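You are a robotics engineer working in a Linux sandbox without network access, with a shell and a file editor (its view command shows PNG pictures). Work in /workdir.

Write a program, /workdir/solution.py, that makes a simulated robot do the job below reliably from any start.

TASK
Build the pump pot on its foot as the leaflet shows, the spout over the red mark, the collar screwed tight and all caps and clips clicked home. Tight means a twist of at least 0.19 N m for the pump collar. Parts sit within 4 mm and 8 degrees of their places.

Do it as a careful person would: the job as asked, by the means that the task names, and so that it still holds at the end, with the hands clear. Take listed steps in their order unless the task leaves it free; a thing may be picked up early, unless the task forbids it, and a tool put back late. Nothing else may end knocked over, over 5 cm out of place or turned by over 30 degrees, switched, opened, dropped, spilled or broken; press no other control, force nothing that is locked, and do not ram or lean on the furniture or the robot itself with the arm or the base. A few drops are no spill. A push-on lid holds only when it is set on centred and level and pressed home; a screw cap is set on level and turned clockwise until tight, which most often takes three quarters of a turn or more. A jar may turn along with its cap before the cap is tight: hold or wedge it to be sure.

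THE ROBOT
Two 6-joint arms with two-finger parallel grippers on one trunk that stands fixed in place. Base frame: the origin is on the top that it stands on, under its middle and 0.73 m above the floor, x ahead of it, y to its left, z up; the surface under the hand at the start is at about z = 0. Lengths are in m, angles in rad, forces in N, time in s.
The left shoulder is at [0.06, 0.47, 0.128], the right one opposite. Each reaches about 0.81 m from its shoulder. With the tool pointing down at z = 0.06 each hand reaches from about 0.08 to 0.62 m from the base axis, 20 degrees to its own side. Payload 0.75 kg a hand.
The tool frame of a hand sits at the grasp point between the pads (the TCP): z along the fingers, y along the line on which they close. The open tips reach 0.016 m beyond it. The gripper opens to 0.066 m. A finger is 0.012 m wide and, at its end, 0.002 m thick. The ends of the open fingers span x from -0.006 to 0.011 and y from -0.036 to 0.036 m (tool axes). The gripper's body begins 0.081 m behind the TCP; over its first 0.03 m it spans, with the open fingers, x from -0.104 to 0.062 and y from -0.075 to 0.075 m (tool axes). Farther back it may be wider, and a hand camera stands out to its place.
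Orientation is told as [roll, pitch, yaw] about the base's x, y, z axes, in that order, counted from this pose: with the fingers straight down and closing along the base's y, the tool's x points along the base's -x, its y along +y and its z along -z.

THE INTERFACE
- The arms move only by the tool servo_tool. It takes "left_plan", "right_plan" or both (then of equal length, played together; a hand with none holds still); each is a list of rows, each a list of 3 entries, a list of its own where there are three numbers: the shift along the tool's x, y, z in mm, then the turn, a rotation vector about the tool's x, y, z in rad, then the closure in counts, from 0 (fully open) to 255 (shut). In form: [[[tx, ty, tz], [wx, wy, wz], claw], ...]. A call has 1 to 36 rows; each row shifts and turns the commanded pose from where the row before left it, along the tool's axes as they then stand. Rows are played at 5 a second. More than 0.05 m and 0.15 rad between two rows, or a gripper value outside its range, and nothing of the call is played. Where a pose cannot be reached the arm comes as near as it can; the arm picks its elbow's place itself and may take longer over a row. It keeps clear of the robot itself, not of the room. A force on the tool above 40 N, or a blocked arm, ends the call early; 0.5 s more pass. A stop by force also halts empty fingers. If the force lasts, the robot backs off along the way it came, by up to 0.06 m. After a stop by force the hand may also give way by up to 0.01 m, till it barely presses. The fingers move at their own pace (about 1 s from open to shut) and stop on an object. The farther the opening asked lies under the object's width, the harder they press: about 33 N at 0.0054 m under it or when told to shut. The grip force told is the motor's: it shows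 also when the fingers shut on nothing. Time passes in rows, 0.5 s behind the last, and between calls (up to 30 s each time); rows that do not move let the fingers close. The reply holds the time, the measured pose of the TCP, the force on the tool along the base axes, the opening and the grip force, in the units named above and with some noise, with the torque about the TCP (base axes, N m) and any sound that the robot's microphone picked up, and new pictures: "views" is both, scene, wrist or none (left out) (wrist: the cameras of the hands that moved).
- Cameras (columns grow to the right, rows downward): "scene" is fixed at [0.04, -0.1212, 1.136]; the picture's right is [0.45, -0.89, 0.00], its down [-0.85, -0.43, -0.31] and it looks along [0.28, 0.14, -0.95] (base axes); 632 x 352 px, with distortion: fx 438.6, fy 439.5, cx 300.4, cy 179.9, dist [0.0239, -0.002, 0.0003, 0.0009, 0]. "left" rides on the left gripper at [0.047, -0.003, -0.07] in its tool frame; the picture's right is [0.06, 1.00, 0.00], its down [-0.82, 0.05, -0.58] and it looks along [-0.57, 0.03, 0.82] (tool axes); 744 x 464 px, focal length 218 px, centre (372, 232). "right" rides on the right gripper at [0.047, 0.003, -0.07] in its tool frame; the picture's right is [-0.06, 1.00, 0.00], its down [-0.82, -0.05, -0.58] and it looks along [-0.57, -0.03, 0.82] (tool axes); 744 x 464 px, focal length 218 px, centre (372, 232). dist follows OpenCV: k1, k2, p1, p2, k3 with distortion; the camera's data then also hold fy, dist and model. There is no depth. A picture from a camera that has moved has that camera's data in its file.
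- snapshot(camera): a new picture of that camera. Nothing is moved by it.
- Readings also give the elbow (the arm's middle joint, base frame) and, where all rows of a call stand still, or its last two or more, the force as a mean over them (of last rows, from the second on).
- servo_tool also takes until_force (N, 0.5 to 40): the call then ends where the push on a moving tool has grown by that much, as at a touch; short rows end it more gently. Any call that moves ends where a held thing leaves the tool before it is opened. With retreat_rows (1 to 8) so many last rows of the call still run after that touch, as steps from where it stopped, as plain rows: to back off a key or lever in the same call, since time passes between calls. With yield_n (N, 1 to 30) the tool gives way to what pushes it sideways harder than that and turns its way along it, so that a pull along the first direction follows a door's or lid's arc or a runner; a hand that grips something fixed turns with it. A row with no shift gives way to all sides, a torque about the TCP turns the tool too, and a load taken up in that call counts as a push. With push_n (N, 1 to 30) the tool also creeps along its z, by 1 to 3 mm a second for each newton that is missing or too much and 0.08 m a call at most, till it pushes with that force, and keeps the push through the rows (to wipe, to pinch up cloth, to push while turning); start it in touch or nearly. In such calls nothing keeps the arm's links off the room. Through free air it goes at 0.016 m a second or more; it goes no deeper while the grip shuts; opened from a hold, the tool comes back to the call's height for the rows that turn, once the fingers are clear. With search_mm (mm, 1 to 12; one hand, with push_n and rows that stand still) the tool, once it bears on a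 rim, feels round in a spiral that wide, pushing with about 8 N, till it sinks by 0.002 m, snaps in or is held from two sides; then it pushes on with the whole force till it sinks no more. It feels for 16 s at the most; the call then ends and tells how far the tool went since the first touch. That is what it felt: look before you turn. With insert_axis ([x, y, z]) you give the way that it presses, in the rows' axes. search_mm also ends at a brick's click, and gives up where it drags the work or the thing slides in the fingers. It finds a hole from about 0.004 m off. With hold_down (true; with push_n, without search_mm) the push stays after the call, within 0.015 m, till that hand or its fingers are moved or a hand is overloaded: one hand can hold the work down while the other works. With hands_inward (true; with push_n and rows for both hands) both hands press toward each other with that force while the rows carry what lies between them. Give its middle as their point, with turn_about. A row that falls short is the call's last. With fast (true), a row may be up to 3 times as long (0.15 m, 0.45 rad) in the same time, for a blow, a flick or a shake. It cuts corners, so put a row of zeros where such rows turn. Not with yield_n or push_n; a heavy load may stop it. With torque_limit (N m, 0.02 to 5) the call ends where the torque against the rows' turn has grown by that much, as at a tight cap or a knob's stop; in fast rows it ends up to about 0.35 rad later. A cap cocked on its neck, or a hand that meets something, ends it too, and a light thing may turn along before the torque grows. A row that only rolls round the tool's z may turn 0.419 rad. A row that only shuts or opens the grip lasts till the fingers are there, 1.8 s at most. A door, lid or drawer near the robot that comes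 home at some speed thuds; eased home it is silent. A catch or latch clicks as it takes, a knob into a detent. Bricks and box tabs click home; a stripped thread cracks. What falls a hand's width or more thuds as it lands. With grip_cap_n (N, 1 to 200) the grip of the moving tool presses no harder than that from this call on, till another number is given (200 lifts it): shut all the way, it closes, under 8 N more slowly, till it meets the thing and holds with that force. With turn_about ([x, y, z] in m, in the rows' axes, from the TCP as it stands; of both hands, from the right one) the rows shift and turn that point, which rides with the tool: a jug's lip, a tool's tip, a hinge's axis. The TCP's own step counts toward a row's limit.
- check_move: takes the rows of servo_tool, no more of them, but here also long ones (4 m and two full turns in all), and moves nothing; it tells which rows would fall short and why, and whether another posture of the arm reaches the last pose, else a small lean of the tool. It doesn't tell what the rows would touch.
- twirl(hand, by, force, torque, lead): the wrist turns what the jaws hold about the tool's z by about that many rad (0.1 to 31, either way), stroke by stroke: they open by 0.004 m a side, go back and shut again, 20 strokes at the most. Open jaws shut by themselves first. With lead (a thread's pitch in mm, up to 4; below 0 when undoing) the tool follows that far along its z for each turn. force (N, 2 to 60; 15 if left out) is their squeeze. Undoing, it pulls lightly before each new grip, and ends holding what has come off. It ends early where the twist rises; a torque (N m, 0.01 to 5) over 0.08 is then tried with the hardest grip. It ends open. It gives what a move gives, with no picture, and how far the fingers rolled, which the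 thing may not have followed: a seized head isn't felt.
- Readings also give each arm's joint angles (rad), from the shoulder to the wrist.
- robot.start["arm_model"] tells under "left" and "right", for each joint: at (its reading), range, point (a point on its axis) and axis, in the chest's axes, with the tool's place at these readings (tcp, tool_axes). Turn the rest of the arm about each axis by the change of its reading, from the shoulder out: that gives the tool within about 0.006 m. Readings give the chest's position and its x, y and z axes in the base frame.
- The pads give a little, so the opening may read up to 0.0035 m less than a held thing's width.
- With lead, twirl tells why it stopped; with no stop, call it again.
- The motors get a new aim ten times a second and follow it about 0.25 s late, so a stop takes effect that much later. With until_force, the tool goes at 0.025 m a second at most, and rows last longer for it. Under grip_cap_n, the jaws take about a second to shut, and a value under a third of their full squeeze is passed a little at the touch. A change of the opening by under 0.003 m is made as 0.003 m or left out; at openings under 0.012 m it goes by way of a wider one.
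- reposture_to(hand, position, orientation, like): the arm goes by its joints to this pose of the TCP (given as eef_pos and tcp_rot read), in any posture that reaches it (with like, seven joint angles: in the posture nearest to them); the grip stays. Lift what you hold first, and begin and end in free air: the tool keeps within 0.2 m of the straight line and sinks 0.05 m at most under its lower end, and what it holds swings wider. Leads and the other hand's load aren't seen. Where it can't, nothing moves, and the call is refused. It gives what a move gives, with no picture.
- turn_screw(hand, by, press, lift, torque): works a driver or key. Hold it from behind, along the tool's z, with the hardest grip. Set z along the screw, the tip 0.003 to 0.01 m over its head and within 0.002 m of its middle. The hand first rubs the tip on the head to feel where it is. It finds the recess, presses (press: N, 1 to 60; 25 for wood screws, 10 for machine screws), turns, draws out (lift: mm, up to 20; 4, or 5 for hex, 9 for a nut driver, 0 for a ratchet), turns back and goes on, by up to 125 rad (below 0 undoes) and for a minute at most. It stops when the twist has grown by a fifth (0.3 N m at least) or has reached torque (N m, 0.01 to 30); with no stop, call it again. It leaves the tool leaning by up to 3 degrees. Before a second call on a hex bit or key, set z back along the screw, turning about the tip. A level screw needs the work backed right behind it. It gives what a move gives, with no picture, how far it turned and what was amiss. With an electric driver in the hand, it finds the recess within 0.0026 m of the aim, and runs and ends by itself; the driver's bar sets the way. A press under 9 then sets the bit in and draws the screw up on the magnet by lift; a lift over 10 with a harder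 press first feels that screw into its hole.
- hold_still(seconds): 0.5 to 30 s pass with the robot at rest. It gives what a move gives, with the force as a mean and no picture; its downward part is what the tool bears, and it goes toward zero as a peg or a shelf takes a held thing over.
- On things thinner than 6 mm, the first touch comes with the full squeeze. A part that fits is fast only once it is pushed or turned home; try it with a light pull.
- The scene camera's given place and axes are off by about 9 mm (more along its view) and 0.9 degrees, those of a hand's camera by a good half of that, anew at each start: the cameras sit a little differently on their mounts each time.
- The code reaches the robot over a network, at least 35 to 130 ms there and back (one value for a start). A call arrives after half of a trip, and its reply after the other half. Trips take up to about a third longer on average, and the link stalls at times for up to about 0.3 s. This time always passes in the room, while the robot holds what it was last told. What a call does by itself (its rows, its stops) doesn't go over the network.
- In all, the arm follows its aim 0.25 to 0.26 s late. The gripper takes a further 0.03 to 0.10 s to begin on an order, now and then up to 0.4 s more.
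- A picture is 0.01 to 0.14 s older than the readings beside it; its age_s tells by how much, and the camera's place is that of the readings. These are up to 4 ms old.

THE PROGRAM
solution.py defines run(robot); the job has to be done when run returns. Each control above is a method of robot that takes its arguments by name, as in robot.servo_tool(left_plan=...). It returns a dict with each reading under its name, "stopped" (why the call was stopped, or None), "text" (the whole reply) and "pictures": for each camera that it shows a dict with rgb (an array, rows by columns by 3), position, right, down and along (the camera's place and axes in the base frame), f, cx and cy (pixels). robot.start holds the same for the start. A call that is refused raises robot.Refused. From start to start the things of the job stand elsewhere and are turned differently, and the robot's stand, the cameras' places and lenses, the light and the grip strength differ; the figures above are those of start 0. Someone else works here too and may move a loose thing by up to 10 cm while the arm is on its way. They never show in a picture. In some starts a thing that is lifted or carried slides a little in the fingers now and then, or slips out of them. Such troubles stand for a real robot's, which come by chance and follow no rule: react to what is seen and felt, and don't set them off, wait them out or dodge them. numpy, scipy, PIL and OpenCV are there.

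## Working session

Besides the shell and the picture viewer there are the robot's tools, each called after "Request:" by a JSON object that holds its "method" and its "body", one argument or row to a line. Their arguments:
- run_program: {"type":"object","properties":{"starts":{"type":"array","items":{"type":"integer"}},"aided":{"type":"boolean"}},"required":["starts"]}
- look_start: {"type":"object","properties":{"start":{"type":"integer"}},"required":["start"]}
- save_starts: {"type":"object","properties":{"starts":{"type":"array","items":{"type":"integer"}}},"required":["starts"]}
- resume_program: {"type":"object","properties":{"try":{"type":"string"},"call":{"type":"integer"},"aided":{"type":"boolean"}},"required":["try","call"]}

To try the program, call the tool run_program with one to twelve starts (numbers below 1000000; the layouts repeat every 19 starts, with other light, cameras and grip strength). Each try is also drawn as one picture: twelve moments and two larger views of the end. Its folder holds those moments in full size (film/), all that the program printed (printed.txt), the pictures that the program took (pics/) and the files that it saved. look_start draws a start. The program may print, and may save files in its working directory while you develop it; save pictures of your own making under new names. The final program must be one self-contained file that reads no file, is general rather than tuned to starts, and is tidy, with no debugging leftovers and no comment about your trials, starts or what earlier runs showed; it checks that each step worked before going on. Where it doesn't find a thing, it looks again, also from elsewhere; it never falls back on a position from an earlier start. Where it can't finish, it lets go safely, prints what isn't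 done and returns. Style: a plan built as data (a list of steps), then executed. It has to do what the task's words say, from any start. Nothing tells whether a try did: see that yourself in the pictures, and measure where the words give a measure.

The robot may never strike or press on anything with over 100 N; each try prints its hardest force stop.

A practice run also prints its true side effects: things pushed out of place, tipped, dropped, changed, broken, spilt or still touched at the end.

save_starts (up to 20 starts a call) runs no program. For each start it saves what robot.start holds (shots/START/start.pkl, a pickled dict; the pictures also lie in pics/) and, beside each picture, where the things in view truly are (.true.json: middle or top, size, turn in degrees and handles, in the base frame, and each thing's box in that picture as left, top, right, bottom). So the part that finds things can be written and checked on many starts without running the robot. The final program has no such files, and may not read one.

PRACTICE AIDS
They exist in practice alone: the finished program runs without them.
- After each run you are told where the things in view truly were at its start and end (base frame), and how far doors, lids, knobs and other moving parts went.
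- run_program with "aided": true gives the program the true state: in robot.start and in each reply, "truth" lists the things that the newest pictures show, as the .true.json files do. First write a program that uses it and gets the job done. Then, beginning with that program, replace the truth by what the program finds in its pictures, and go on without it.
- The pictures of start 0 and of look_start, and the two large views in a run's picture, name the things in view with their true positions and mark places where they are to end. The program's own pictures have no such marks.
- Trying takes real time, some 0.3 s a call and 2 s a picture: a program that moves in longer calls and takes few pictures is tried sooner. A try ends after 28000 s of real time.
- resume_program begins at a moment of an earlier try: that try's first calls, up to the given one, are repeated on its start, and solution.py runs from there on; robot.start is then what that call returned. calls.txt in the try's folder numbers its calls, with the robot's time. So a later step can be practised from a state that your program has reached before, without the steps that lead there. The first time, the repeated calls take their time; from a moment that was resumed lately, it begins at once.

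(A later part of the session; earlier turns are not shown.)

```bash
cd /workdir && cat src/s6_survey.py
```

```text
# ---------------------------------------------------------------- finding things, and calibrating by them

CELL = 0.004
GRID = np.dstack(np.meshgrid(np.arange(-0.06, 0.8, CELL), np.arange(-0.74, 0.74, CELL), indexing="ij"))
TABLE = (GRID[..., 0] > 0) & (GRID[..., 0] < 0.64) & (abs(GRID[..., 1]) < 0.7)
COLOURS = {     # ranges of hue, saturation and brightness, all against the table's colour
    "yellow": ((-88, -74), (0.22, 1.8), (-1.2, 0.9)),
    "gold": ((-84, -64), (0.25, 1.8), (-1.6, 0.9)),
    "orange": ((-27, -11), (0.55, 1.5), (-1.7, 0.5)),
    "red": ((-11, 7), (0.4, 1.5), (-1.7, 0.5)),
    "blue": ((145, 168), (0.33, 1.1), (-1.3, 0.7)),
    "tan": ((-60, -40), (0.17, 0.4), (-0.8, 0.8)),
    "wood": ((-68, -48), (0.28, 0.9), (-1.2, 0.6)),
    "cream": ((-70, 25), (0.035, 0.19), (-0.8, 0.9)),
    "white": ((-999, 999), (-0.1, 0.1), (0.2, 1.3)),
    "grey": ((-999, 999), (-0.12, 0.12), (-1.2, 1.3)),
    "bright": ((-999, 999), (-0.15, 0.15), (0.08, 1.5)),
    "black": ((-999, 999), (-0.14, 0.14), (-2.4, -0.35)),
    "metal": ((-999, 999), (-0.17, 0.17), (-1.2, 1.3)),
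}
ON_TABLE = np.array([0.01, 0.01, 0.08, 0.004, 0.004, 0.0004])       # how far a thing may be off: turns and shifts
ASLANT = np.array([0.06, 0.06, 0.06, 0.003, 0.003, 0.004])
ON_POT = np.array([0.015, 0.015, 0.04, 0.0015, 0.0015, 0.001])
PERCHED = np.array([0.1, 0.1, 0.05, 0.002, 0.002, 0.005])
IN_HAND = np.array([0.03, 0.04, 0.02, 0.001, 0.0006, 0.001])
SLID = np.array([0.06, 0.25, 0.05, 0.003, 0.0008, 0.004])
SWINGS = [*turn(Y, np.linspace(-0.6, 0.6, 7)), *turn(X, np.linspace(-0.6, 0.6, 6))]      # of a part in the fingers
SWUNG = np.array([0.003, 0.04, 0.003, 0.0012, 0.0003, 0.0012])
ARM_ERRORS = np.r_[np.full(6, 0.03), np.full(2, 0.006), np.full(3, 0.004), np.full(3, 0.01), np.full(3, 0.005)]


def shades_of(view):
    """Hue, saturation and brightness of each pixel, against those of the table nearby."""
    if view.shades is None:
        logs = np.log((view.rgb + np.float32(10)) / (view.arm.table + 10).astype(np.float32))
        warm, cool, bright = logs[..., 0] - logs[..., 1], logs[..., 2] - logs[..., 1], logs.mean(-1)
        plain = view.free * (np.hypot(warm, cool) < 0.045) * (abs(bright) < 0.55)
        light, weight = (cv2.blur(cv2.blur(a.astype(np.float32), (75, 75)), (75, 75)) for a in (bright * plain, plain))
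        view.shades = np.dstack([np.degrees(np.arctan2(cool, warm)), np.hypot(warm, cool),
                                 bright - light / (weight + 0.03)]).astype(np.float16)
    return view.shades


def likeness(shades, colour):
    """How well each pixel has that colour, from 0 to 1."""
    low, high = np.array(COLOURS[colour], np.float32).T
    squares = ((2 * shades.astype(np.float32) - low - high) / (high - low)) ** 2
    return 1 / (1 + np.square(np.square(squares)) @ np.ones(3, np.float32))


def table_colour(views):
    spots = np.c_[RANDOM.uniform((0.1, -0.35), (0.5, 0.35), (2000, 2)), np.zeros(2000)]
    pixels = [view.project(spots) for view in views]
    return np.median(np.vstack([view.sample(view.rgb, uv)[view.sees(uv)] for view, uv in zip(views, pixels)]), 0)


def evidence(view, colour):
    """A picture that is bright where a thing of that colour may be. Metal shows by its edges and glints."""
    image = likeness(shades_of(view), colour)
    if colour == "metal":
        grey = cv2.GaussianBlur(np.log(view.rgb[..., 1] + np.float32(20)), (0, 0), 0.8)
        slope = np.hypot(*np.gradient(grey))
        image = cv2.GaussianBlur(image * np.clip(slope / 0.06 - 0.15, 0, 1), (0, 0), 1.2)
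    return image


def probes(shape, rest, colour):
    """Points on top of a shape that lies in that pose, and points just beside it."""
    above = apply(inv(rest), UP / 2)
    on = shape.edges(above, shape.radius / 10)[0] if colour == "metal" else shape.wire(shape.radius / 10)
    on = RANDOM.permutation(on[~shape.hides(above, on + 0.002 * unit(above))])
    off = RANDOM.uniform(shape.low - 0.015, shape.high + 0.015, (5000, 3))
    off = apply(rest, off[abs(shape.distance(off) - 0.012) < 0.004])
    off = off[(off[:, 2] > 0) & ~shape.hides(above * 10, apply(inv(rest), off * [1, 1, 0]))]
    return apply(rest, on[:80]), off[:80]


def score_maps(views, colour, patterns):
    """For each pattern of probes, at each cell of the grid: how much more evidence there is on them than off."""
    images = [np.dstack([evidence(view, colour) * view.free, view.free]).astype(np.float32) for view in views]
    layers = {}

    def layer(k):
        total = np.zeros(GRID.shape, np.float32)
        plane = np.array([[0, CELL, GRID[0, 0, 0]], [CELL, 0, GRID[0, 0, 1]], [0, 0, k * CELL], [0, 0, 1]])
        for view, image in zip(views, images):
            lens = np.array([[view.f, 0, view.centre[0]], [0, view.f, view.centre[1]], [0, 0, 1]])
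            H = lens @ inv(view.T)[:3] @ plane
            depth = H[2, 0] * np.arange(GRID.shape[1]) + H[2, 1] * np.arange(len(GRID))[:, None] + H[2, 2]
            weight = (depth > 0.03) / (1 + (depth / 0.4) ** 2)
            total += cv2.warpPerspective(image, H, GRID.shape[1::-1], flags=cv2.WARP_INVERSE_MAP) * weight[..., None]
        return total[..., 0] / (total[..., 1] + 0.15)

    def mean_at(points):
        total = 0
        for i, j, k in np.rint(points / CELL).astype(int):
            layers[k] = layers[k] if k in layers else layer(k)
            total = total + np.roll(layers[k], (-i, -j), (0, 1))
        return total / len(points)

    return np.array([mean_at(on) - mean_at(off) for on, off in patterns])


def best_views(views, shape, T, count=4):
    """The pictures that show most of a shape at T."""
    points = apply(T, shape.points)
    worth = [view.sees(view.project(points)).mean() ** 2 / (0.1 + norm(view.T[:3, 3] - points.mean(0))) for view in views]
    return [views[k] for k in np.argsort(worth)[::-1][:count] if worth[k] > 0.1]


def match(shape, colour, T, views, spread, frame=None, others=()):
    """Fits a shape, and tells also how much of what shows of it has the colour."""
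    found, shares = fit(shape, T, views, spread, frame, others), [np.zeros(15)]
    for view in views:
        _, uv, normals, _ = view.outline(shape, found.T, others)
        if len(uv):
            inside = uv[:, None] + normals[:, None] * np.array([[-2.5], [-1], [0.5]])
            shares.append(likeness(view.pick(shades_of(view), inside), colour).max(1))
    found.colour = np.concatenate(shares).mean()
    return found


def search(part, rests, views, region, riders):
    """The best fit of a part that lies in one of these poses on a cell of the region, under its riders."""
    spins = [turn(Z, np.arange(24 if tilt_of(rest) > 0.1 or part.spins < 3 else 1) * np.pi / 12) for rest in rests]
    poses, scores = [spun @ rest for rest, turns in zip(rests, spins) for spun in turns], 0
    for colour in (part.colour,) + part.cues:
        patterns = [probes(part.shape, rest, colour) for rest in rests]
        scores += region * score_maps(views, colour, [(apply(spun, on), apply(spun, off))
                                                      for (on, off), turns in zip(patterns, spins) for spun in turns])
    best, worth, top, play = Fit(shift()), 0, scores.max(), 0.003 + 0.08 * part.shape.radius
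    for attempt in range(30):
        if not scores.max() > 0.45 * top > 0 or attempt > 5 and best.quality > 0.45:
            break
        k, i, j = np.unravel_index(scores.argmax(), scores.shape)
        T = shift(*GRID[i, j]) @ poses[k]
        found = match(part.shape, part.colour, T, best_views(views, part.shape, T), [0.01, 0.01, 0.13, play, play, 0.0005],
                      others=[(shape, T @ at) for shape, at in riders])
        if found.quality * scores.max() ** 0.5 > worth:
            best, worth = found, found.quality * scores.max() ** 0.5
        alike = [norm(untwist(inv(poses[k]) @ other)[:3]) < 0.3 for other in poses]
        scores[np.array(alike)[:, None, None] & (norm(GRID - GRID[i, j]) < 2.5 * play)] = 0
    return best


def right_way_round(part, T, views, others=()):
    """The pose of a part that looks much the same when it is turned, or lies at a slant on something else."""
    views, middle = best_views(views, part.shape, T, 6), shift(*part.shape.middle)
    if part.key:
        key, body = Shape(blocks=[block * 1000 for block in part.shape.blocks]), Shape(part.shape.profile * 1000)
        fits = [match(key, part.key, T @ spun, views, [1e-4, 1e-4, 0.1, 3e-4, 3e-4, 3e-4], T, [(body, T), *others])
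                for spun in turn(Z, np.arange(24) * np.pi / 12)]
    elif part.keyed:
        halves = [np.eye(4)] + [middle @ turn(axis, np.pi) @ inv(middle) for axis in (X, Y, Z)]
        fits = [match(part.shape, part.colour, T @ half, views, ON_TABLE, others=others) for half in halves]
    else:
        fits = [match(part.shape, part.colour, T, views, spread, others=others) for spread in (ON_TABLE, ASLANT)]
        fits[1].match *= 0.88
    return max(fits, key=QUALITY).T


def groove_offset(view, T):
    """How far the grooves of a jacket at T lie above its middle, by a picture from the side; a list of one, or none."""
    eye, length = apply(inv(T), view.T[:3, 3]), PARTS["steel jacket"].shape.high[2]
    angles = np.arctan2(eye[1], eye[0]) + np.linspace(-0.7, 0.7, 60)[:, None]
    zs = np.arange(-0.006, length + 0.006, 0.00025)
    uv = view.project(apply(T, np.dstack(np.broadcast_arrays(0.054 * np.cos(angles), 0.054 * np.sin(angles), zs))))
    lines = np.log(view.sample(view.rgb, uv)[view.sees(uv).all(1)] + np.float32(30))
    if len(lines) < 15 or abs(eye[2] - length / 2) > 0.7 * norm(eye[:2]):
        return []
    change = norm(np.gradient(lines, axis=1)).mean(0)

    def peak(values, near, floor):
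        values = values * (abs(zs - near) < 0.0045)
        return np.average(zs, weights=np.maximum(values - floor * values.max(), 1e-12))

    grooves = peak(np.convolve(change, np.ones(57), "same"), length / 2, 0.93)
    return [grooves - (peak(change, 0, 0.6) + peak(change, length, 0.6)) / 2]


def finger_sightings(arm, views):
    """Places an arm's camera by the fingers that it sees; gives where points of them show."""
    in_tool = [copy(view) for view in views]
    for view in in_tool:
        view.T, view.own, view.free = arm.lens(), [], np.ones_like(view.free)
    view = in_tool[0]
    T = fit(fingertips(view.width), np.eye(4), in_tool, [0.015] * 3 + [0.005] * 3, arm.lens()).T
    arm.errors[11:] = untwist(inv(arm.mount) @ inv(T) @ arm.lens())
    points = np.array([(x, side * (view.width / 2 + y), z)
                       for side in (-1, 1) for x, y, z in ((0.003, 0, 0.016), (0, 0.012, -0.03))])
    return [(view, None, point, view.project(apply(T, point))) for point in points]


def rough_sightings(name, views):
    """Where a thing of a rare colour shows in each picture, while the pictures do not yet agree."""
    part = PARTS[name]
    pattern = [probes(part.shape, shift(), part.colour)]
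    maps = np.array([score_maps([view], part.colour, pattern)[0] for view in views]) * TABLE
    votes = sum(cv2.dilate(cv2.blur(scores, (3, 3)), np.ones((15, 15), np.uint8)) for scores in maps)
    spot = GRID.reshape(-1, 2)[cv2.blur(votes, (15, 15)).argmax()]
    maps = (maps * (norm(GRID - spot) < 0.05)).reshape(len(views), -1)
    return [(view, name, np.r_[spot, part.shape.middle[2]],
             view.project(np.r_[GRID.reshape(-1, 2)[scores.argmax()], part.shape.middle[2]]))
            for view, scores in zip(views, maps) if scores.max() > 0.6 * maps.max()]


def calibrate(arms, sightings, blur):
    """Finds the errors of the arms, and the places of things, that explain where the things show in the pictures.

    A sighting is (view, name, point, pixel); the point of a fingertip, which has no name, is in the tool's frame.
    """
    names = sorted({name for _, name, _, _ in sightings if name})
    groups = []
    for arm in arms:
        own = [(view.q, names.index(name) if name else -1, point, (pixel - view.centre) / view.f)
               for view, name, point, pixel in sightings if view.arm is arm]
        groups.append([np.array(column) for column in zip(*own)])

    def misses(x):
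        moves = np.pad(x[34:].reshape(-1, 2), ((0, 1), (0, 1)))
        found = []
        for arm, errors, (qs, which, points, rays) in zip(arms, x[:34].reshape(2, 17), groups):
            cameras = np.where((which < 0)[:, None, None], np.eye(4), arm.tool(qs, errors)) @ arm.lens(errors)
            local = ((points + moves[which] - cameras[:, :3, 3])[:, None] @ cameras[:, :3, :3])[:, 0]
            miss = (local[:, :2] / local[:, 2:] - rays) / (blur / np.maximum(local[:, 2:], 0.15))
            found.append((miss / (1 + (miss ** 2).sum(1, keepdims=True) / 4) ** 0.4).ravel())
        return np.concatenate(found + [x[:34] / np.tile(ARM_ERRORS, 2)])

    x = least_squares(misses, np.r_[arms[0].errors, arms[1].errors, np.zeros(2 * len(names))], x_scale=0.01,
                      max_nfev=30).x
    arms[0].errors, arms[1].errors = x[:34].reshape(2, 17)
    moves = dict(zip(names, x[34:].reshape(-1, 2)))
    return {name: point[:2] + moves[name] for _, name, point, _ in sightings if name}


SURVEY = np.array([[0.4, 0.2, 1.2, 0.5, 1.6, 1.5], [0.1, 0.0, 1.5, 0.6, 1.6, 1.4], [0.0, -0.7, 2.1, 0.4, 1.4, 2.2],
                   [1.1, 0.1, 1.5, -0.6, 1.5, 1.6], [1.2, 0.4, 1.0, 0.4, 1.8, 1.2], [1.5, 0.6, 0.8, -0.7, 1.7, -1.1],
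                   [0.7, -0.1, 1.5, -0.4, 1.9, -1.7], [0.5, -0.6, 2.2, -0.6, 1.6, -1.6],
                   [0.1, -0.2, 1.7, -0.3, 1.6, -1.5]])      # postures from which an arm sees its side of the table
LANDMARKS = ("neck seal", "liner seat", "trim band", "press cap", "ball ring")
ROUND = LANDMARKS + ("pivot cap", "foot", "push plate", "bottom pan", "shoulder", "bellows", "collar")
THINGS = ROUND + ("handle holder", "glass liner", "steel jacket", "riser stand", "riser tube", "spout", "spring")
AREA = Shape([(0, 0), (110, 0), (110, 100), (0, 100)])      # where a thing is looked for that has been moved
SURE = 0.33     # the least quality of a fit that counts as having found a thing


class Eyes:
    """Takes the pictures, and keeps the scene up to date by them."""

    def __init__(self, scene):
        self.scene = scene

    def look(self, arm):
        picture = arm.play([arm.aim], views="wrist")["pictures"][arm.side]
        other = self.scene.other(arm)
        balls = [np.column_stack(one.balls(one.q, hand_balls(one.width))) for one in (arm, other)]
        return View(picture, arm, np.vstack([balls[0][:4], balls[1]]) + [0, 0, 0, 0.003])

    def look_round(self, arms, stray=0.0):
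        views = []
        for arm in arms:
            self.scene.park(self.scene.other(arm))
            for q in SURVEY + RANDOM.uniform(-stray, stray, SURVEY.shape):
                if self.scene.clearance(arm, q[None], self.scene.load(arm)) > 0.01:
                    self.scene.go(arm, q)
                    views.append(self.look(arm))
            self.scene.park(arm)
            views.append(self.look(arm))
        return views

    def look_at(self, shape, T, taken=(), but=(), slants=(0, 1.1), square_to=UP * 0):
        """A close picture of a shape at T, from another side than those taken already.

        The slants are the least and the most angle from straight above; it may be asked to look square to an axis.
        """
        scene, target, choices = self.scene, apply(T, shape.middle), []
        things = [(other, inv(at) @ T) for other, at in scene.things(but) + scene.room[1:]
                  if norm(apply(at, other.middle) - target) < other.radius + 0.12]
        heading, slant, roll = RANDOM.uniform((0, slants[0], 0), (2 * np.pi, slants[1], 2 * np.pi), (3000, 3)).T
        tools = shift(*target) @ turn(Z, heading) @ turn(Y, np.pi - slant) @ turn(Z, roll)
        tools = np.array([tool @ shift(0.03, 0, -shape.radius - RANDOM.uniform(0.06, 0.2)) for tool in tools])
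        for arm in [arm for arm in scene.arms if arm not in scene.held]:
            qs = arm.joints(tools[abs(unit((tools @ arm.lens())[:, :3, 3] - target) @ square_to) < 0.3][:600])
            qs = qs[(qs[:, 4] > 0.4) & (qs[:, 2] > 0.6)]
            for q in qs[scene.clearance(arm, qs, scene.load(arm)) > 0.029][:40] if len(qs) else []:
                eye = (arm.tool(q) @ arm.lens())[:3, 3]
                local = apply(inv(T), eye)
                points = shape.edges(local, shape.radius / 4)[0]
                hidden = np.any([other.hides(apply(into, local), apply(into, points + unit(local - points) * 0.002))
                                 for other, into in things] + [np.zeros(len(points))], 0)
                fresh = min([norm(unit(eye - target) - unit(view.T[:3, 3] - target)) for view in taken] + [0.9])
                choices.append(((1 - hidden.mean()) * (0.2 + fresh) / norm(eye - target) - 0.15 * norm(q - arm.q), arm, q))
        for _, arm, q in sorted(choices, key=lambda choice: -choice[0])[:3]:
            with suppress(NoWay):
                scene.go(arm, q)
                return self.look(arm)
        raise NoWay("no camera gets a view of that place")

    def locate(self, name, views, spread, colour=None):
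        """Measures a thing where it is thought to be."""
        scene, part = self.scene, PARTS[name]
        held = [(PARTS[other].shape, arm.tool() @ inv(grasp)) for arm, (other, grasp) in scene.held.items()]
        return match(part.shape, colour or part.colour, scene.at[name], views, spread,
                     others=scene.things([name, *scene.doubts]) + held)

    def tell_ends(self, name):
        """Finds out which end of the jacket is its top: the one that its grooves lie nearer to."""
        scene, shape, views, offsets = self.scene, PARTS[name].shape, [], []
        while len(views) < 6 and (len(offsets) < 2 or abs(np.sum(offsets)) < 0.0014):
            views.append(self.look_at(shape, scene.at[name], views, [name], (0, 1.5), scene.at[name][:3, 2]))
            found = self.locate(name, views[-1:], ON_TABLE)
            if found.quality < 0.7 * SURE and not offsets:
                scene.doubts.add(name)
                raise Trouble(f"the {name} is not where it was")
            offsets += np.clip(groove_offset(views[-1].without(views[-1].own), found.T), -0.0012, 0.0012).tolist()
        log('grooves', np.array(offsets) * 1e3)  # DEV
        if np.sum(offsets) < 0:
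            scene.at[name] = scene.at[name] @ end_for_end(shape.high[2] * 1000)[0]

    def measure_hold(self, view):
        """Measures how the part sits in the hand, which it may have slid in; gives how well the edges match."""
        name, grasp = self.scene.held[view.arm]
        pad = view.tool @ shift(*PAD)

        def tried(spread, sunk=0.0, swing=np.eye(4)):
            T = pad @ swing @ inv(pad) @ shift(z=-sunk) @ view.tool @ inv(grasp)
            return match(PARTS[name].shape, PARTS[name].colour, T, [view], spread, pad, self.scene.things())

        found = tried(IN_HAND)
        for sinkings, swings, better in (([0], [np.eye(4)], 1.15), ([0], SWINGS, 1.3), ((0.007, 0.014), SWINGS, 1.3)):
            if found.quality * better < 0.57 or len(swings) == 1:
                best = max((tried(SLID, sunk, swing) for sunk in sinkings for swing in swings), key=QUALITY)
                found = best if best.quality > better * found.quality else found
        if found.match > 0.25:
            self.scene.held[view.arm] = name, inv(found.T) @ view.tool
        return found.match

    def measure_swing(self, arm, on):
        """Has the other hand measure the held part against the pot, from the side that its own camera does not show."""
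        scene, watcher = self.scene, self.scene.other(arm)
        name, grasp = scene.held[arm]
        part, T = PARTS[name], arm.tool() @ inv(grasp)
        views = [self.look(watcher)] if abs(watcher.q - watcher.home)[:3].max() > 0.1 else []
        for attempt in range(2):
            if attempt or not views:
                views.append(self.look_at(PARTS[on].shape, scene.at[on], views, [on], (0.8, 1.5), T[:3, 0]))
            view, pot = views[-1], self.locate(on, views[-1:], ON_POT)
            view.T = shift(*(scene.at[on] - pot.T)[:3, 3]) @ view.T
            found = match(part.shape, part.colour, T, [view], SWUNG, arm.tool() @ shift(*PAD), scene.things())
            if min(pot.quality, found.quality) > SURE and found.count > 60:
                scene.held[arm] = name, inv(found.T) @ arm.tool()
                return

    def measure_seat(self, name, goal, highest, views):
        """Measures a part that has been let go: at its goal, or caught anywhere up to that far above it."""
        part = PARTS[name]

        def tried(T, spread=PERCHED):
            self.scene.at[name] = T
            found = self.locate(name, views, spread, "grey" if part.colour == "white" else None)    # in the shade
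            found.match *= found.count / (found.count + 15) * (1 if spread is ON_POT else 0.83)
            return found

        fits = [tried(goal, ON_POT), tried(goal)]
        if fits[0].quality < 0.6:
            lean = turn(X, min(0.013 / part.shape.high[0], 0.45))
            fits += [tried(shift(z=height) @ goal) for height in np.arange(0.008, highest + 0.006, 0.008)]
            fits += [tried(shift(z=highest - 0.01) @ goal @ spun @ lean) for spun in turn(Z, np.arange(8) * np.pi / 4)]
        found = max(fits, key=QUALITY)
        self.scene.at[name] = found.T
        return found

    def review(self, view, but):
        """Doubts the things on the table that ought to show well in a picture and do not."""
        scene = self.scene
        for name in set(THINGS) - {but, *scene.pot} - scene.doubts & set(scene.at):
            shape, T = PARTS[name].shape, scene.at[name]
            if norm(T[:3, 3] - view.T[:3, 3]) < 0.5 and view.sees(view.project(apply(T, shape.points))).mean() > 0.5:
                found = self.locate(name, [view], ON_TABLE)
                if found.count > 50 and found.quality < 0.85 * SURE:
                    scene.doubts.add(name)

    def find(self, name, views, region, rests=None, along=()):
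        """Searches a region for a thing and those that go along with it, in the pictures less what else is known."""
        scene, part = self.scene, PARTS[name]
        others = scene.things([name, *along, *scene.doubts])
        known = [thing for thing in scene.fixtures() if thing[0] not in (ROOM, UNSEEN)] + others
        riders = [(PARTS[one].shape, inv(scene.at[name]) @ scene.at[one]) for one in along if one != name]
        cells = np.c_[GRID[region], np.full(region.sum(), 0.01)]
        region = region.copy()
        region[region] = np.min([shape.distance(apply(inv(T), cells))
                                 for shape, T in scene.fixtures() if shape is not UNSEEN], 0) > 0.01
        found = search(part, rests or part.rests, [view.without(known + view.own) for view in views], region, riders)
        if found.quality > SURE and (part.keyed or tilt_of(found.T) > 0.1):
            found.T = right_way_round(part, found.T, views, others)
        return found

    def calibrate_by(self, sightings, blurs, views):
        for blur in blurs:
            places = calibrate(self.scene.arms, sightings, blur)
        for view in views:
            view.orient()
        for name, place in places.items():
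            self.scene.at[name] = pose(turn(Z, yaw_of(self.scene.at.get(name, shift())))[:3, :3], np.r_[place, 0])

    def sightings(self, names, views, play):
        """Where each of these upright things shows in each picture."""
        found = []
        for name in names:
            shape, T = PARTS[name].shape, self.scene.at[name]
            for view in best_views(views, shape, T, 12):
                seen = self.locate(name, [view], [1e-3] * 3 + [play] * 3)
                if seen.match > 0.4 and seen.colour > 0.4 and norm(view.T[:3, 3] - T[:3, 3]) < 0.55:
                    found.append((view, name, apply(T, np.r_[0, 0, shape.middle[2]]),
                                  view.project(apply(seen.T, np.r_[0, 0, shape.middle[2]]))))
        return found

    def survey(self, views):
        """Calibrates the arms by the pictures and finds the things in them."""
        scene, fingers = self.scene, []
        for arm in scene.arms:
            own = [view for view in views if view.arm is arm]
            fingers += finger_sightings(arm, own[:6])
            for view in own:
                view.orient()
            arm.table = table_colour(own)
        bare = [view.without(view.own) for view in views]
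        self.calibrate_by(fingers + sum((rough_sightings(name, bare) for name in LANDMARKS), []), (0.01, 0.003), views)
        for play in (0.006, 0.002):
            self.calibrate_by(fingers + self.sightings(LANDMARKS, views, play), (play / 2, play / 4), views)
        shelf = self.find("shelf", views, TABLE & (GRID[..., 0] > 0.45) & (abs(GRID[..., 1]) < 0.3))
        if shelf.quality < 0.15:
            raise Trouble("the shelf with the leaflet is not to be seen")
        scene.at["shelf"], scene.room = shelf.T, [(ROOM, shelf.T), (LEAFLET, shelf.T)]
        for name in THINGS:
            found = self.find(name, views, TABLE)
            self.note(name, found.T)
            if found.quality < SURE:
                scene.doubts.add(name)
            if name == ROUND[-1]:
                sightings = self.sightings([one for one in ROUND if one not in scene.doubts], views, 0.002)
                self.calibrate_by(fingers + sightings, (0.001, 0.0005), views)

    def note(self, name, T):
        self.scene.at[name] = T
        self.scene.doubts.discard(name)
        if name == "handle holder" and "handle" not in self.scene.pot:
            self.note("handle", T @ shift(z=0.007))

    def find_again(self, name):
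        """Looks for a thing round where it was, then over the whole table; tells whether it is found."""
        scene, views = self.scene, []
        if name not in scene.doubts:
            return True
        for arm in scene.held:
            scene.park(arm)
        if name in scene.pot:       # the pot is known by its widest part
            marker = [one for one in ("foot", "bottom pan", "trim band") if one in scene.pot][-1]
            along, rests = scene.pot, [shift(z=scene.at[marker][2, 3])]
        elif name == "handle" and norm((scene.at[name] - scene.at["handle holder"])[:3, 3]) < 0.015:
            marker, along, rests = "handle holder", [name], None
        else:
            marker, along, rests = name, [], PARTS[name].rests + PARTS[name].fallen
        last = scene.at[marker]
        for reach in (0.14, np.inf):
            if reach < 1:
                for _ in range(3):
                    views.append(self.look_at(AREA, shift(*last[:2, 3]), views, along, (0, 0.6)))
            else:
                views += self.look_round([arm for arm in scene.arms if arm not in scene.held], 0.15)
            found = self.locate(marker, views[:3], ON_TABLE)
            if found.quality < 1.4 * SURE:
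                found = self.find(marker, views, TABLE & (norm(GRID - last[:2, 3]) < reach), rests, along)
            if found.quality > SURE:
                break
        else:
            return False
        scene.doubts.discard(name)
        if name in scene.pot:
            scene.move_pot(shift(*(found.T - last)[:2, 3]))
            for one in {"foot", "shoulder"} & set(scene.pot) if norm((found.T - last)[:2, 3]) > 0.005 else ():
                scene.at[one] = right_way_round(PARTS[one], scene.at[one], views, scene.things([one]))
        else:
            self.note(marker, found.T)
        return True
```

```bash
cd /workdir && cat src/s5_plan.py
```

```text
# ---------------------------------------------------------------- where things are, and ways between them

BACK_OFF = 0.055        # how far behind a grasp the hand comes in from and goes back to
RISE = 0.04             # from how high a part is set down on the table
ROOMY = 0.016           # how much wider than a part the fingers come in
PALM_ROOM = 0.19        # how far the robot keeps a hand from the foot of its own arm
STROKE = 5              # the length of a stroke round the collar, in 24ths of a turn
MAST = Shape([(0, 0), (50, 0), (50, 50), (42, 62), (38, 105), (0, 105)],
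             [box(-26, 26, -26, 26, 95, 96) + box(-260, -100, -60, 60, 699, 700)])
ARM_BASE = Shape([(0, 0), (105, 0), (105, 22), (75, 22), (75, 85), (62, 185), (0, 185)])
LEAFLET = Shape(blocks=[[(x, y, z) for x, z in ((9, 124), (9, 138), (160, 400), (210, 400), (210, 124)) for y in (-224, 224)]])
ROOM = Shape(blocks=[box(205, 400, -1200, 1200, 0, 900), box(95, 210, -600, 560, 0, 80), box(-70, 210, -1200, -655, 0, 450),
                     box(-700, 0, -1200, -745, 0, 300), box(-195, -135, -750, -660, 0, 145),
                     box(-700, 210, 600, 1200, 0, 60), box(-260, 210, 620, 1200, 0, 260),
                     box(-700, 210, 760, 1200, 0, 450)])      # wall, cartons and the neighbours' things, from the shelf
UNSEEN = Shape(blocks=[box(-100, 900, -900, 900, 0, 150), box(-100, 900, 660, 900, 0, 450), box(-100, 900, -900, -660, 0, 450),
                       [(x, y, z) for x, z in ((470, 140), (620, 400), (900, 400), (900, 140)) for y in (-300, 400)]])


@dataclass
class Hold:
    """A way to hold a part at one place."""
    arm: Arm
    grasp: np.ndarray       # the tool in the part's frame
    width: float
    cost: float
    alike: np.ndarray       # the part as the hand takes it, in the frame of the part as it lies
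    room: float             # how much wider than the part the fingers come in


def opening_for(width, room):
    return min(width + room, FULL_OPEN)


def best_of(costs, count):
    """The indices of the lowest finite costs."""
    return [np.unravel_index(k, costs.shape) for k in costs.argsort(None)[:count] if np.isfinite(costs.flat[k])]


class Scene:
    def __init__(self, arms):
        self.arms = arms
        self.at = {}        # the pose of each thing that is known and in no hand
        self.held = {}      # arm: (name of the part, the tool in the part's frame)
        self.room = [(UNSEEN, shift())]
        self.pot = ["foot"]     # the parts that have been put together
        self.doubts = set()     # the things that may not be where they are thought to be
        self.slack = 0.0        # how much of the room that a hand is given round a grasp may be done without

    def other(self, arm):
        return self.arms[arm is self.arms[0]]

    def things(self, but=()):
        return [(PARTS[name].shape, T) for name, T in self.at.items() if name not in but]

    def fixtures(self):
        bases = [(ARM_BASE, shift(*(arm.shoulder + arm.errors[8:11])[:2])) for arm in self.arms]
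        return bases + [(MAST, shift())] + self.room

    def add_to_pot(self, name, T):
        self.at[name] = T
        self.pot += [name] * (name not in self.pot)

    def move_pot(self, motion):
        for name in self.pot:
            self.at[name] = motion @ self.at[name]

    def load(self, arm):
        """Balls in the tool's frame for the hand as it is, with what it holds."""
        balls = hand_balls(arm.width)
        if arm in self.held:
            name, grasp = self.held[arm]
            points = apply(inv(grasp), PARTS[name].shape.points)
            balls = np.vstack([balls, np.c_[points, np.zeros(len(points))]])
        return balls

    def clearance(self, arm, q, in_hand, things=None, mind_other=True, most=0.03):
        """The gap between an arm and all else for each row of joint angles, as far as it is under most."""
        middles, radii = arm.balls(q, in_hand)
        gaps = np.minimum(middles[..., 2] - radii, most)
        gaps[:, :4] = most
        corner0, corner1 = middles.min((0, 1)), middles.max((0, 1))
        for shape, T in self.fixtures() + (self.things() if things is None else things):
            middle = apply(T, shape.middle)
            if norm(middle - np.clip(middle, corner0, corner1)) < shape.radius + most + 0.06:
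                local = apply(inv(T), middles)
                near = np.maximum(shape.low - local, local - shape.high).max(-1) < radii + most
                near[:, :4] &= shape is not ARM_BASE
                gaps[near] = np.minimum(gaps[near], shape.distance(local[near]) - radii[np.nonzero(near)[1]])
        own = norm(middles[:, 10:, None] - middles[:, None, :3]).min(-1) - radii[10:] - 0.04
        gaps[:, 10:] = np.minimum(gaps[:, 10:], own)
        palm = (arm.tool(q) @ (-0.013, 0, -0.074, 1))[:, :3] - arm.shoulder * [1, 1, 0.48]
        gaps[:, 0] = np.minimum(np.hypot(norm(palm[:, :2]), np.maximum(palm[:, 2], 0)) - PALM_ROOM, most)
        if mind_other:
            other = self.other(arm)
            centres, sizes = other.balls(other.q, self.load(other))
            near = norm(centres - np.clip(centres, corner0, corner1)) < sizes + most + 0.06
            for centre, size in zip(centres[near], sizes[near]):
                gaps = np.minimum(gaps, norm(middles - centre) - radii - size)
        return gaps.min(1)

    def route(self, arm, goal, margin=0.02):
        """Waypoints from where the arm is to the goal that keep clear of everything: ways grow from both ends."""
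        in_hand = self.load(arm)
        ends = np.array([arm.q, goal])
        end_gaps, end_tools, care = self.clearance(arm, ends, in_hand), arm.tool(ends), 1.0

        def has_room(qs):
            away = norm(arm.tool(qs)[:, None, :3, 3] - end_tools[:, :3, 3])
            needed = np.minimum((end_gaps - 0.002 + 0.15 * care * away).min(1), margin * (0.4 + 0.6 * care))
            return self.clearance(arm, qs, in_hand) > needed

        def is_clear(a, b):
            path = np.linspace(a, b, int(abs(a - b) @ [3, 3, 2, 1, 1, 1] / 0.15) + 3)
            return all(has_room(path[k::3]).all() for k in range(3))

        if is_clear(*ends):
            return [goal]
        ways = [[arm.q]], [[goal]]
        for attempt in range(500):
            wild, care = min(attempt / 40, 1.0), np.clip(1.5 - attempt / 120, 0.1, 1)
            own, others = ways[::1 if attempt % 2 else -1]
            way = own[int(len(own) * RANDOM.uniform() ** 0.6)]
            T = arm.tool(way[-1])
            moves = (UP * RANDOM.uniform(0, 0.12, (12, 1)) + RANDOM.normal(0, 0.05 * wild, (12, 3))
                     + unit((arm.shoulder - T[:3, 3]) * [1, 1, 0]) * RANDOM.uniform(0, 0.1 * wild, (12, 1)))
            vias = arm.joints(np.array([shift(*move) @ T for move in moves * RANDOM.uniform(0.3, 1.2)]))
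            if RANDOM.uniform() < 0.4 * wild:
                toward = arm.home if RANDOM.uniform() < 0.5 else others[0][0]
                vias = way[-1] + (toward - way[-1]) * RANDOM.uniform(0, 1, (12, 6)) * RANDOM.uniform(0.2, 1)
            vias = vias[np.isfinite(vias).all(1)]
            via = next((via for via in vias[has_room(vias)][:2] if is_clear(way[-1], via)), None) if len(vias) else None
            if via is None:
                continue
            own.append(way + [via])
            for other in sorted(others, key=lambda other: norm(other[-1] - via))[:2]:
                if is_clear(via, other[-1]):
                    path = (own[-1] + other[::-1])[::1 if attempt % 2 else -1]
                    for k in range(len(path) - 2, 0, -1):
                        if is_clear(path[k - 1], path[k + 1]):
                            del path[k]
                    return path[1:]
        raise NoWay(f"the {arm.side} arm has no free way")

    def way_out(self, arm):
        """Where the hand has most room to go with what it has just picked up: straight up, or back as it came."""
        T, back = arm.tool(), -arm.tool()[:3, 2]
        moves = [unit(UP + back * share) * 0.035 for share in (0, 1, 4)]
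        qs = [arm.joints(np.array([shift(*move * share) @ T for share in (0.4, 0.7, 1)])) for move in moves]
        gaps = [-1 if np.isnan(q).any() else self.clearance(arm, q, self.load(arm), most=0.015).sum() for q in qs]
        return shift(*moves[np.argmax(gaps)]) @ T

    def go(self, arm, q):
        arm.travel(self.route(arm, q), 0.7 if arm in self.held else 1.0)

    def park(self, arm):
        if abs(arm.q - arm.home)[:3].max() > 0.1:
            self.go(arm, arm.home)

    def rate(self, arm, tools, width, way, things, slack=0.0):
        """The cost of each tool pose, with the ways from it back along the fingers and by the given shift."""
        flat = tools.reshape(-1, 4, 4)
        qs = arm.joints(np.array([flat, flat @ shift(z=-BACK_OFF), shift(*way) @ flat, flat @ shift(z=-0.02),
                                  shift(z=way[2] / 2) @ flat]))
        q = qs[0]
        spare = np.minimum(qs - JOINT_LOW, JOINT_HIGH - qs)
        strain = (3 * np.exp(-(qs[..., 4] / 0.3) ** 2) + 5 * np.exp(-spare[..., 2] / 0.17)
                  + 4 * np.exp(-spare.min(-1) / 0.05)).max(0)
        cost = strain + 0.15 * q[:, 3] ** 2 + 0.04 * q[:, 5] ** 2 + 5 * np.maximum(abs(qs - q).max((0, 2)) - 0.6, 0)
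        cost += sum(5 * (norm(q - barred) < 0.4) for barred in arm.barred)
        cost, gap = np.nan_to_num(cost, nan=np.inf), np.full(len(q), np.inf)
        for station in qs:
            live = np.isfinite(cost) & (gap > 0)
            if live.any():
                gap[live] = np.minimum(gap[live], self.clearance(arm, station[live], hand_balls(width), things, False,
                                                                 0.012) + slack + self.slack)
        return np.where(gap > 0, cost + 0.004 / (abs(gap) + 0.002), np.inf).reshape(tools.shape[:-2])

    def rate_grasps(self, arm, name, T, way, room, alike=np.eye(4)):
        """The cost of each grasp of a part at T, with the fingers that much wider than the part."""
        part = PARTS[name]
        costs = np.empty(part.grasps.shape[:2])
        things = self.things([name]) + [(part.shape, T)]
        for width in np.unique(part.widths):
            kinds = part.widths == width
            costs[kinds] = self.rate(arm, T @ alike @ part.grasps[kinds], opening_for(width, room), way, things)
        return costs + 0.6 * part.slants[:, None] ** 2

    def best_hold(self, name, arm, taking, setting=np.zeros((1, 1)), alike=np.eye(4), room=ROOMY):
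        """The cheapest grasp that does at both ends, by their costs."""
        part = PARTS[name]
        total = taking + (setting if part.keyed else setting.min(1, keepdims=True))
        kind, spin = np.unravel_index(total.argmin(), total.shape)
        return Hold(arm, part.grasps[kind, spin], part.widths[kind], total[kind, spin], alike, room)

    def turned_to_suit(self, arm, goal, way):
        """The goal of the held part, turned about its axis as suits the arm best."""
        name, grasp = self.held[arm]
        part = PARTS[name]
        goals = goal @ turn(Z, np.arange(1 if part.keyed else part.spins) * 2 * np.pi / part.spins)
        costs = self.rate(arm, goals @ grasp, opening_for(arm.width, 0.006), way, self.things(), 0.003)
        if not np.isfinite(costs.min()):
            raise NoRoom(f"the hand has no room to set the {name} down")
        moves = np.array([untwist(inv(arm.tool()) @ T) for T in goals @ grasp])
        return goals[(costs + 20 * norm(moves[:, :3]) * (norm((arm.tool() @ inv(grasp) - goal)[:2, 3]) < 0.02)).argmin()]

    def lying_on(self, name):
        """The loose part, if any, that lies across this one."""
        shape = PARTS[name].shape
        for other, T in self.at.items():
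            if other != name and other not in self.pot and PARTS[other].pinches and name not in self.pot:
                points = apply(T, PARTS[other].shape.wire(0.005))
                if T[:3, 2] @ UP < 0.9 and min(shape.distance(apply(inv(shift(z=z) @ self.at[name]), points)).min()
                                               for z in (0.005, 0.01, 0.02)) < 0:
                    return other
        return None

    def screwing_holds(self):
        """A grasp on the tower, and one on the collar for the other hand from which it is free to make a stroke."""
        shoulder, collar = self.at["shoulder"], self.at["collar"]
        tower, part, pairs = PARTS["tower"], PARTS["collar"], []
        for arm in self.arms:
            helper = self.other(arm)
            holding = self.rate(helper, shoulder @ tower.grasps, FULL_OPEN, UP * 0, self.things())
            turning = self.rate_grasps(arm, "collar", collar, UP * 0.02, 0.006)
            turning = np.max([np.roll(turning, k, 1) for k in range(STROKE + 1)], 0)
            for kind, spin in best_of(turning, 12):
                grasps = part.grasps[kind, np.arange(spin, spin - STROKE - 1, -1)]
                qs = arm.joints(collar @ grasps)
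                if not abs(np.diff(qs, axis=0)).max() < 0.8:
                    continue
                middles, radii = arm.balls(qs, hand_balls(FULL_OPEN))
                for index in best_of(holding, 30):
                    centres, sizes = helper.balls(helper.joints(shoulder @ tower.grasps[index]), hand_balls(FULL_OPEN))
                    gap = (norm(middles[:, :, None] - centres) - radii[:, None] - sizes).min()
                    if gap > 0.004:
                        pairs.append((turning[kind, spin] + holding[index] + 0.02 / gap,
                                      Hold(helper, tower.grasps[index], tower.widths[0], 0, np.eye(4), ROOMY),
                                      Hold(arm, grasps[0], part.widths[0], 0, np.eye(4), ROOMY)))
        if not pairs:
            raise Trouble("the hands have no room to screw the collar on")
        return min(pairs, key=lambda pair: pair[0])[1:]

    def free_spots(self, name, rest, count):
        """Poses in which the part can be put on the table, with room round it, where both arms reach."""
        part = PARTS[name]
        spots = np.c_[RANDOM.uniform((0.12, -0.3), (0.42, 0.3), (600, 2)), np.full(600, 0.006)]
        angles = RANDOM.uniform(0, 2 * np.pi, 600)
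        outline = apply(rest, part.shape.points[::len(part.shape.points) // 40 + 1])
        points = (outline @ turn(Z, -angles)[:, :3, :3] + spots[:, None]).reshape(-1, 3)
        room = np.full(len(points), 0.05)
        for shape, T in self.fixtures() + self.things([name]):
            near = norm(points - apply(T, shape.middle)) < shape.radius + 0.05
            room[near] = np.minimum(room[near], shape.distance(apply(inv(T), points[near])))
            if shape.radius < part.shape.radius:
                room.reshape(600, -1)[norm(spots - T[:3, 3]) < norm(outline[:, :2]).max()] = 0
        room = room.reshape(600, -1).min(1)
        order = np.argsort(0.06 * abs(spots[:, 1]) - room + RANDOM.uniform(0, 0.02, 600))
        return [shift(*spots[k, :2]) @ turn(Z, angles[k]) @ rest for k in order if room[k] > 0.01][:count]

    def next_move(self, name, stages, goal=None, ways=None):
        """How to take a part, and where to set it down if it has no goal or no one grasp brings it there.

        The list of stages gathers the places that lead on to the goal: (place, costs of the grasps, further cost).
        """
        part, starts = PARTS[name], []
        for alike in (np.eye(4),) + part.alike:
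            room = ROOMY + 2 * norm(apply(alike, UP * part.shape.high[2])[:2])
            starts += [(arm, alike, room, 40 * (room - ROOMY)
                        + self.rate_grasps(arm, name, self.at[name], UP * part.rise, room, alike)) for arm in self.arms]

        def best_of_stages(starts):
            return min(((hold.cost * (1 if stop is None else 0.5) + further, hold, stop)
                        for arm, alike, room, first in starts for stop, costs, further in stages
                        for hold in [self.best_hold(name, arm, first, costs[arm], alike, room)]),
                       key=lambda move: move[0], default=(np.inf, None, None))

        if goal is not None and not stages:
            stages.append((None, {arm: self.rate_grasps(arm, name, goal, way, 0.008) + part.weak
                                  for arm, way in ways.items()}, 0))
        for good_enough in (4.5, 12, 1e9) if not part.tippy or self.slack > 0.005 else ():
            for rest in part.rests:
                for spot in self.free_spots(name, rest, 16) if best_of_stages(starts)[0] > good_enough else []:
                    there = {arm: self.rate_grasps(arm, name, spot, UP * RISE, ROOMY) for arm in self.arms}
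                    onward = best_of_stages([(arm, np.eye(4), ROOMY, there[arm]) for arm in self.arms])[0]
                    if goal is None or np.isfinite(onward):
                        stages.append((spot, there, 1 + (0 if goal is None else onward)))
        cost, hold, stop = best_of_stages(starts)
        if not np.isfinite(cost):
            self.slack += 0.002
            raise Trouble(f"no hand can take the {name}")
        return hold, stop
```

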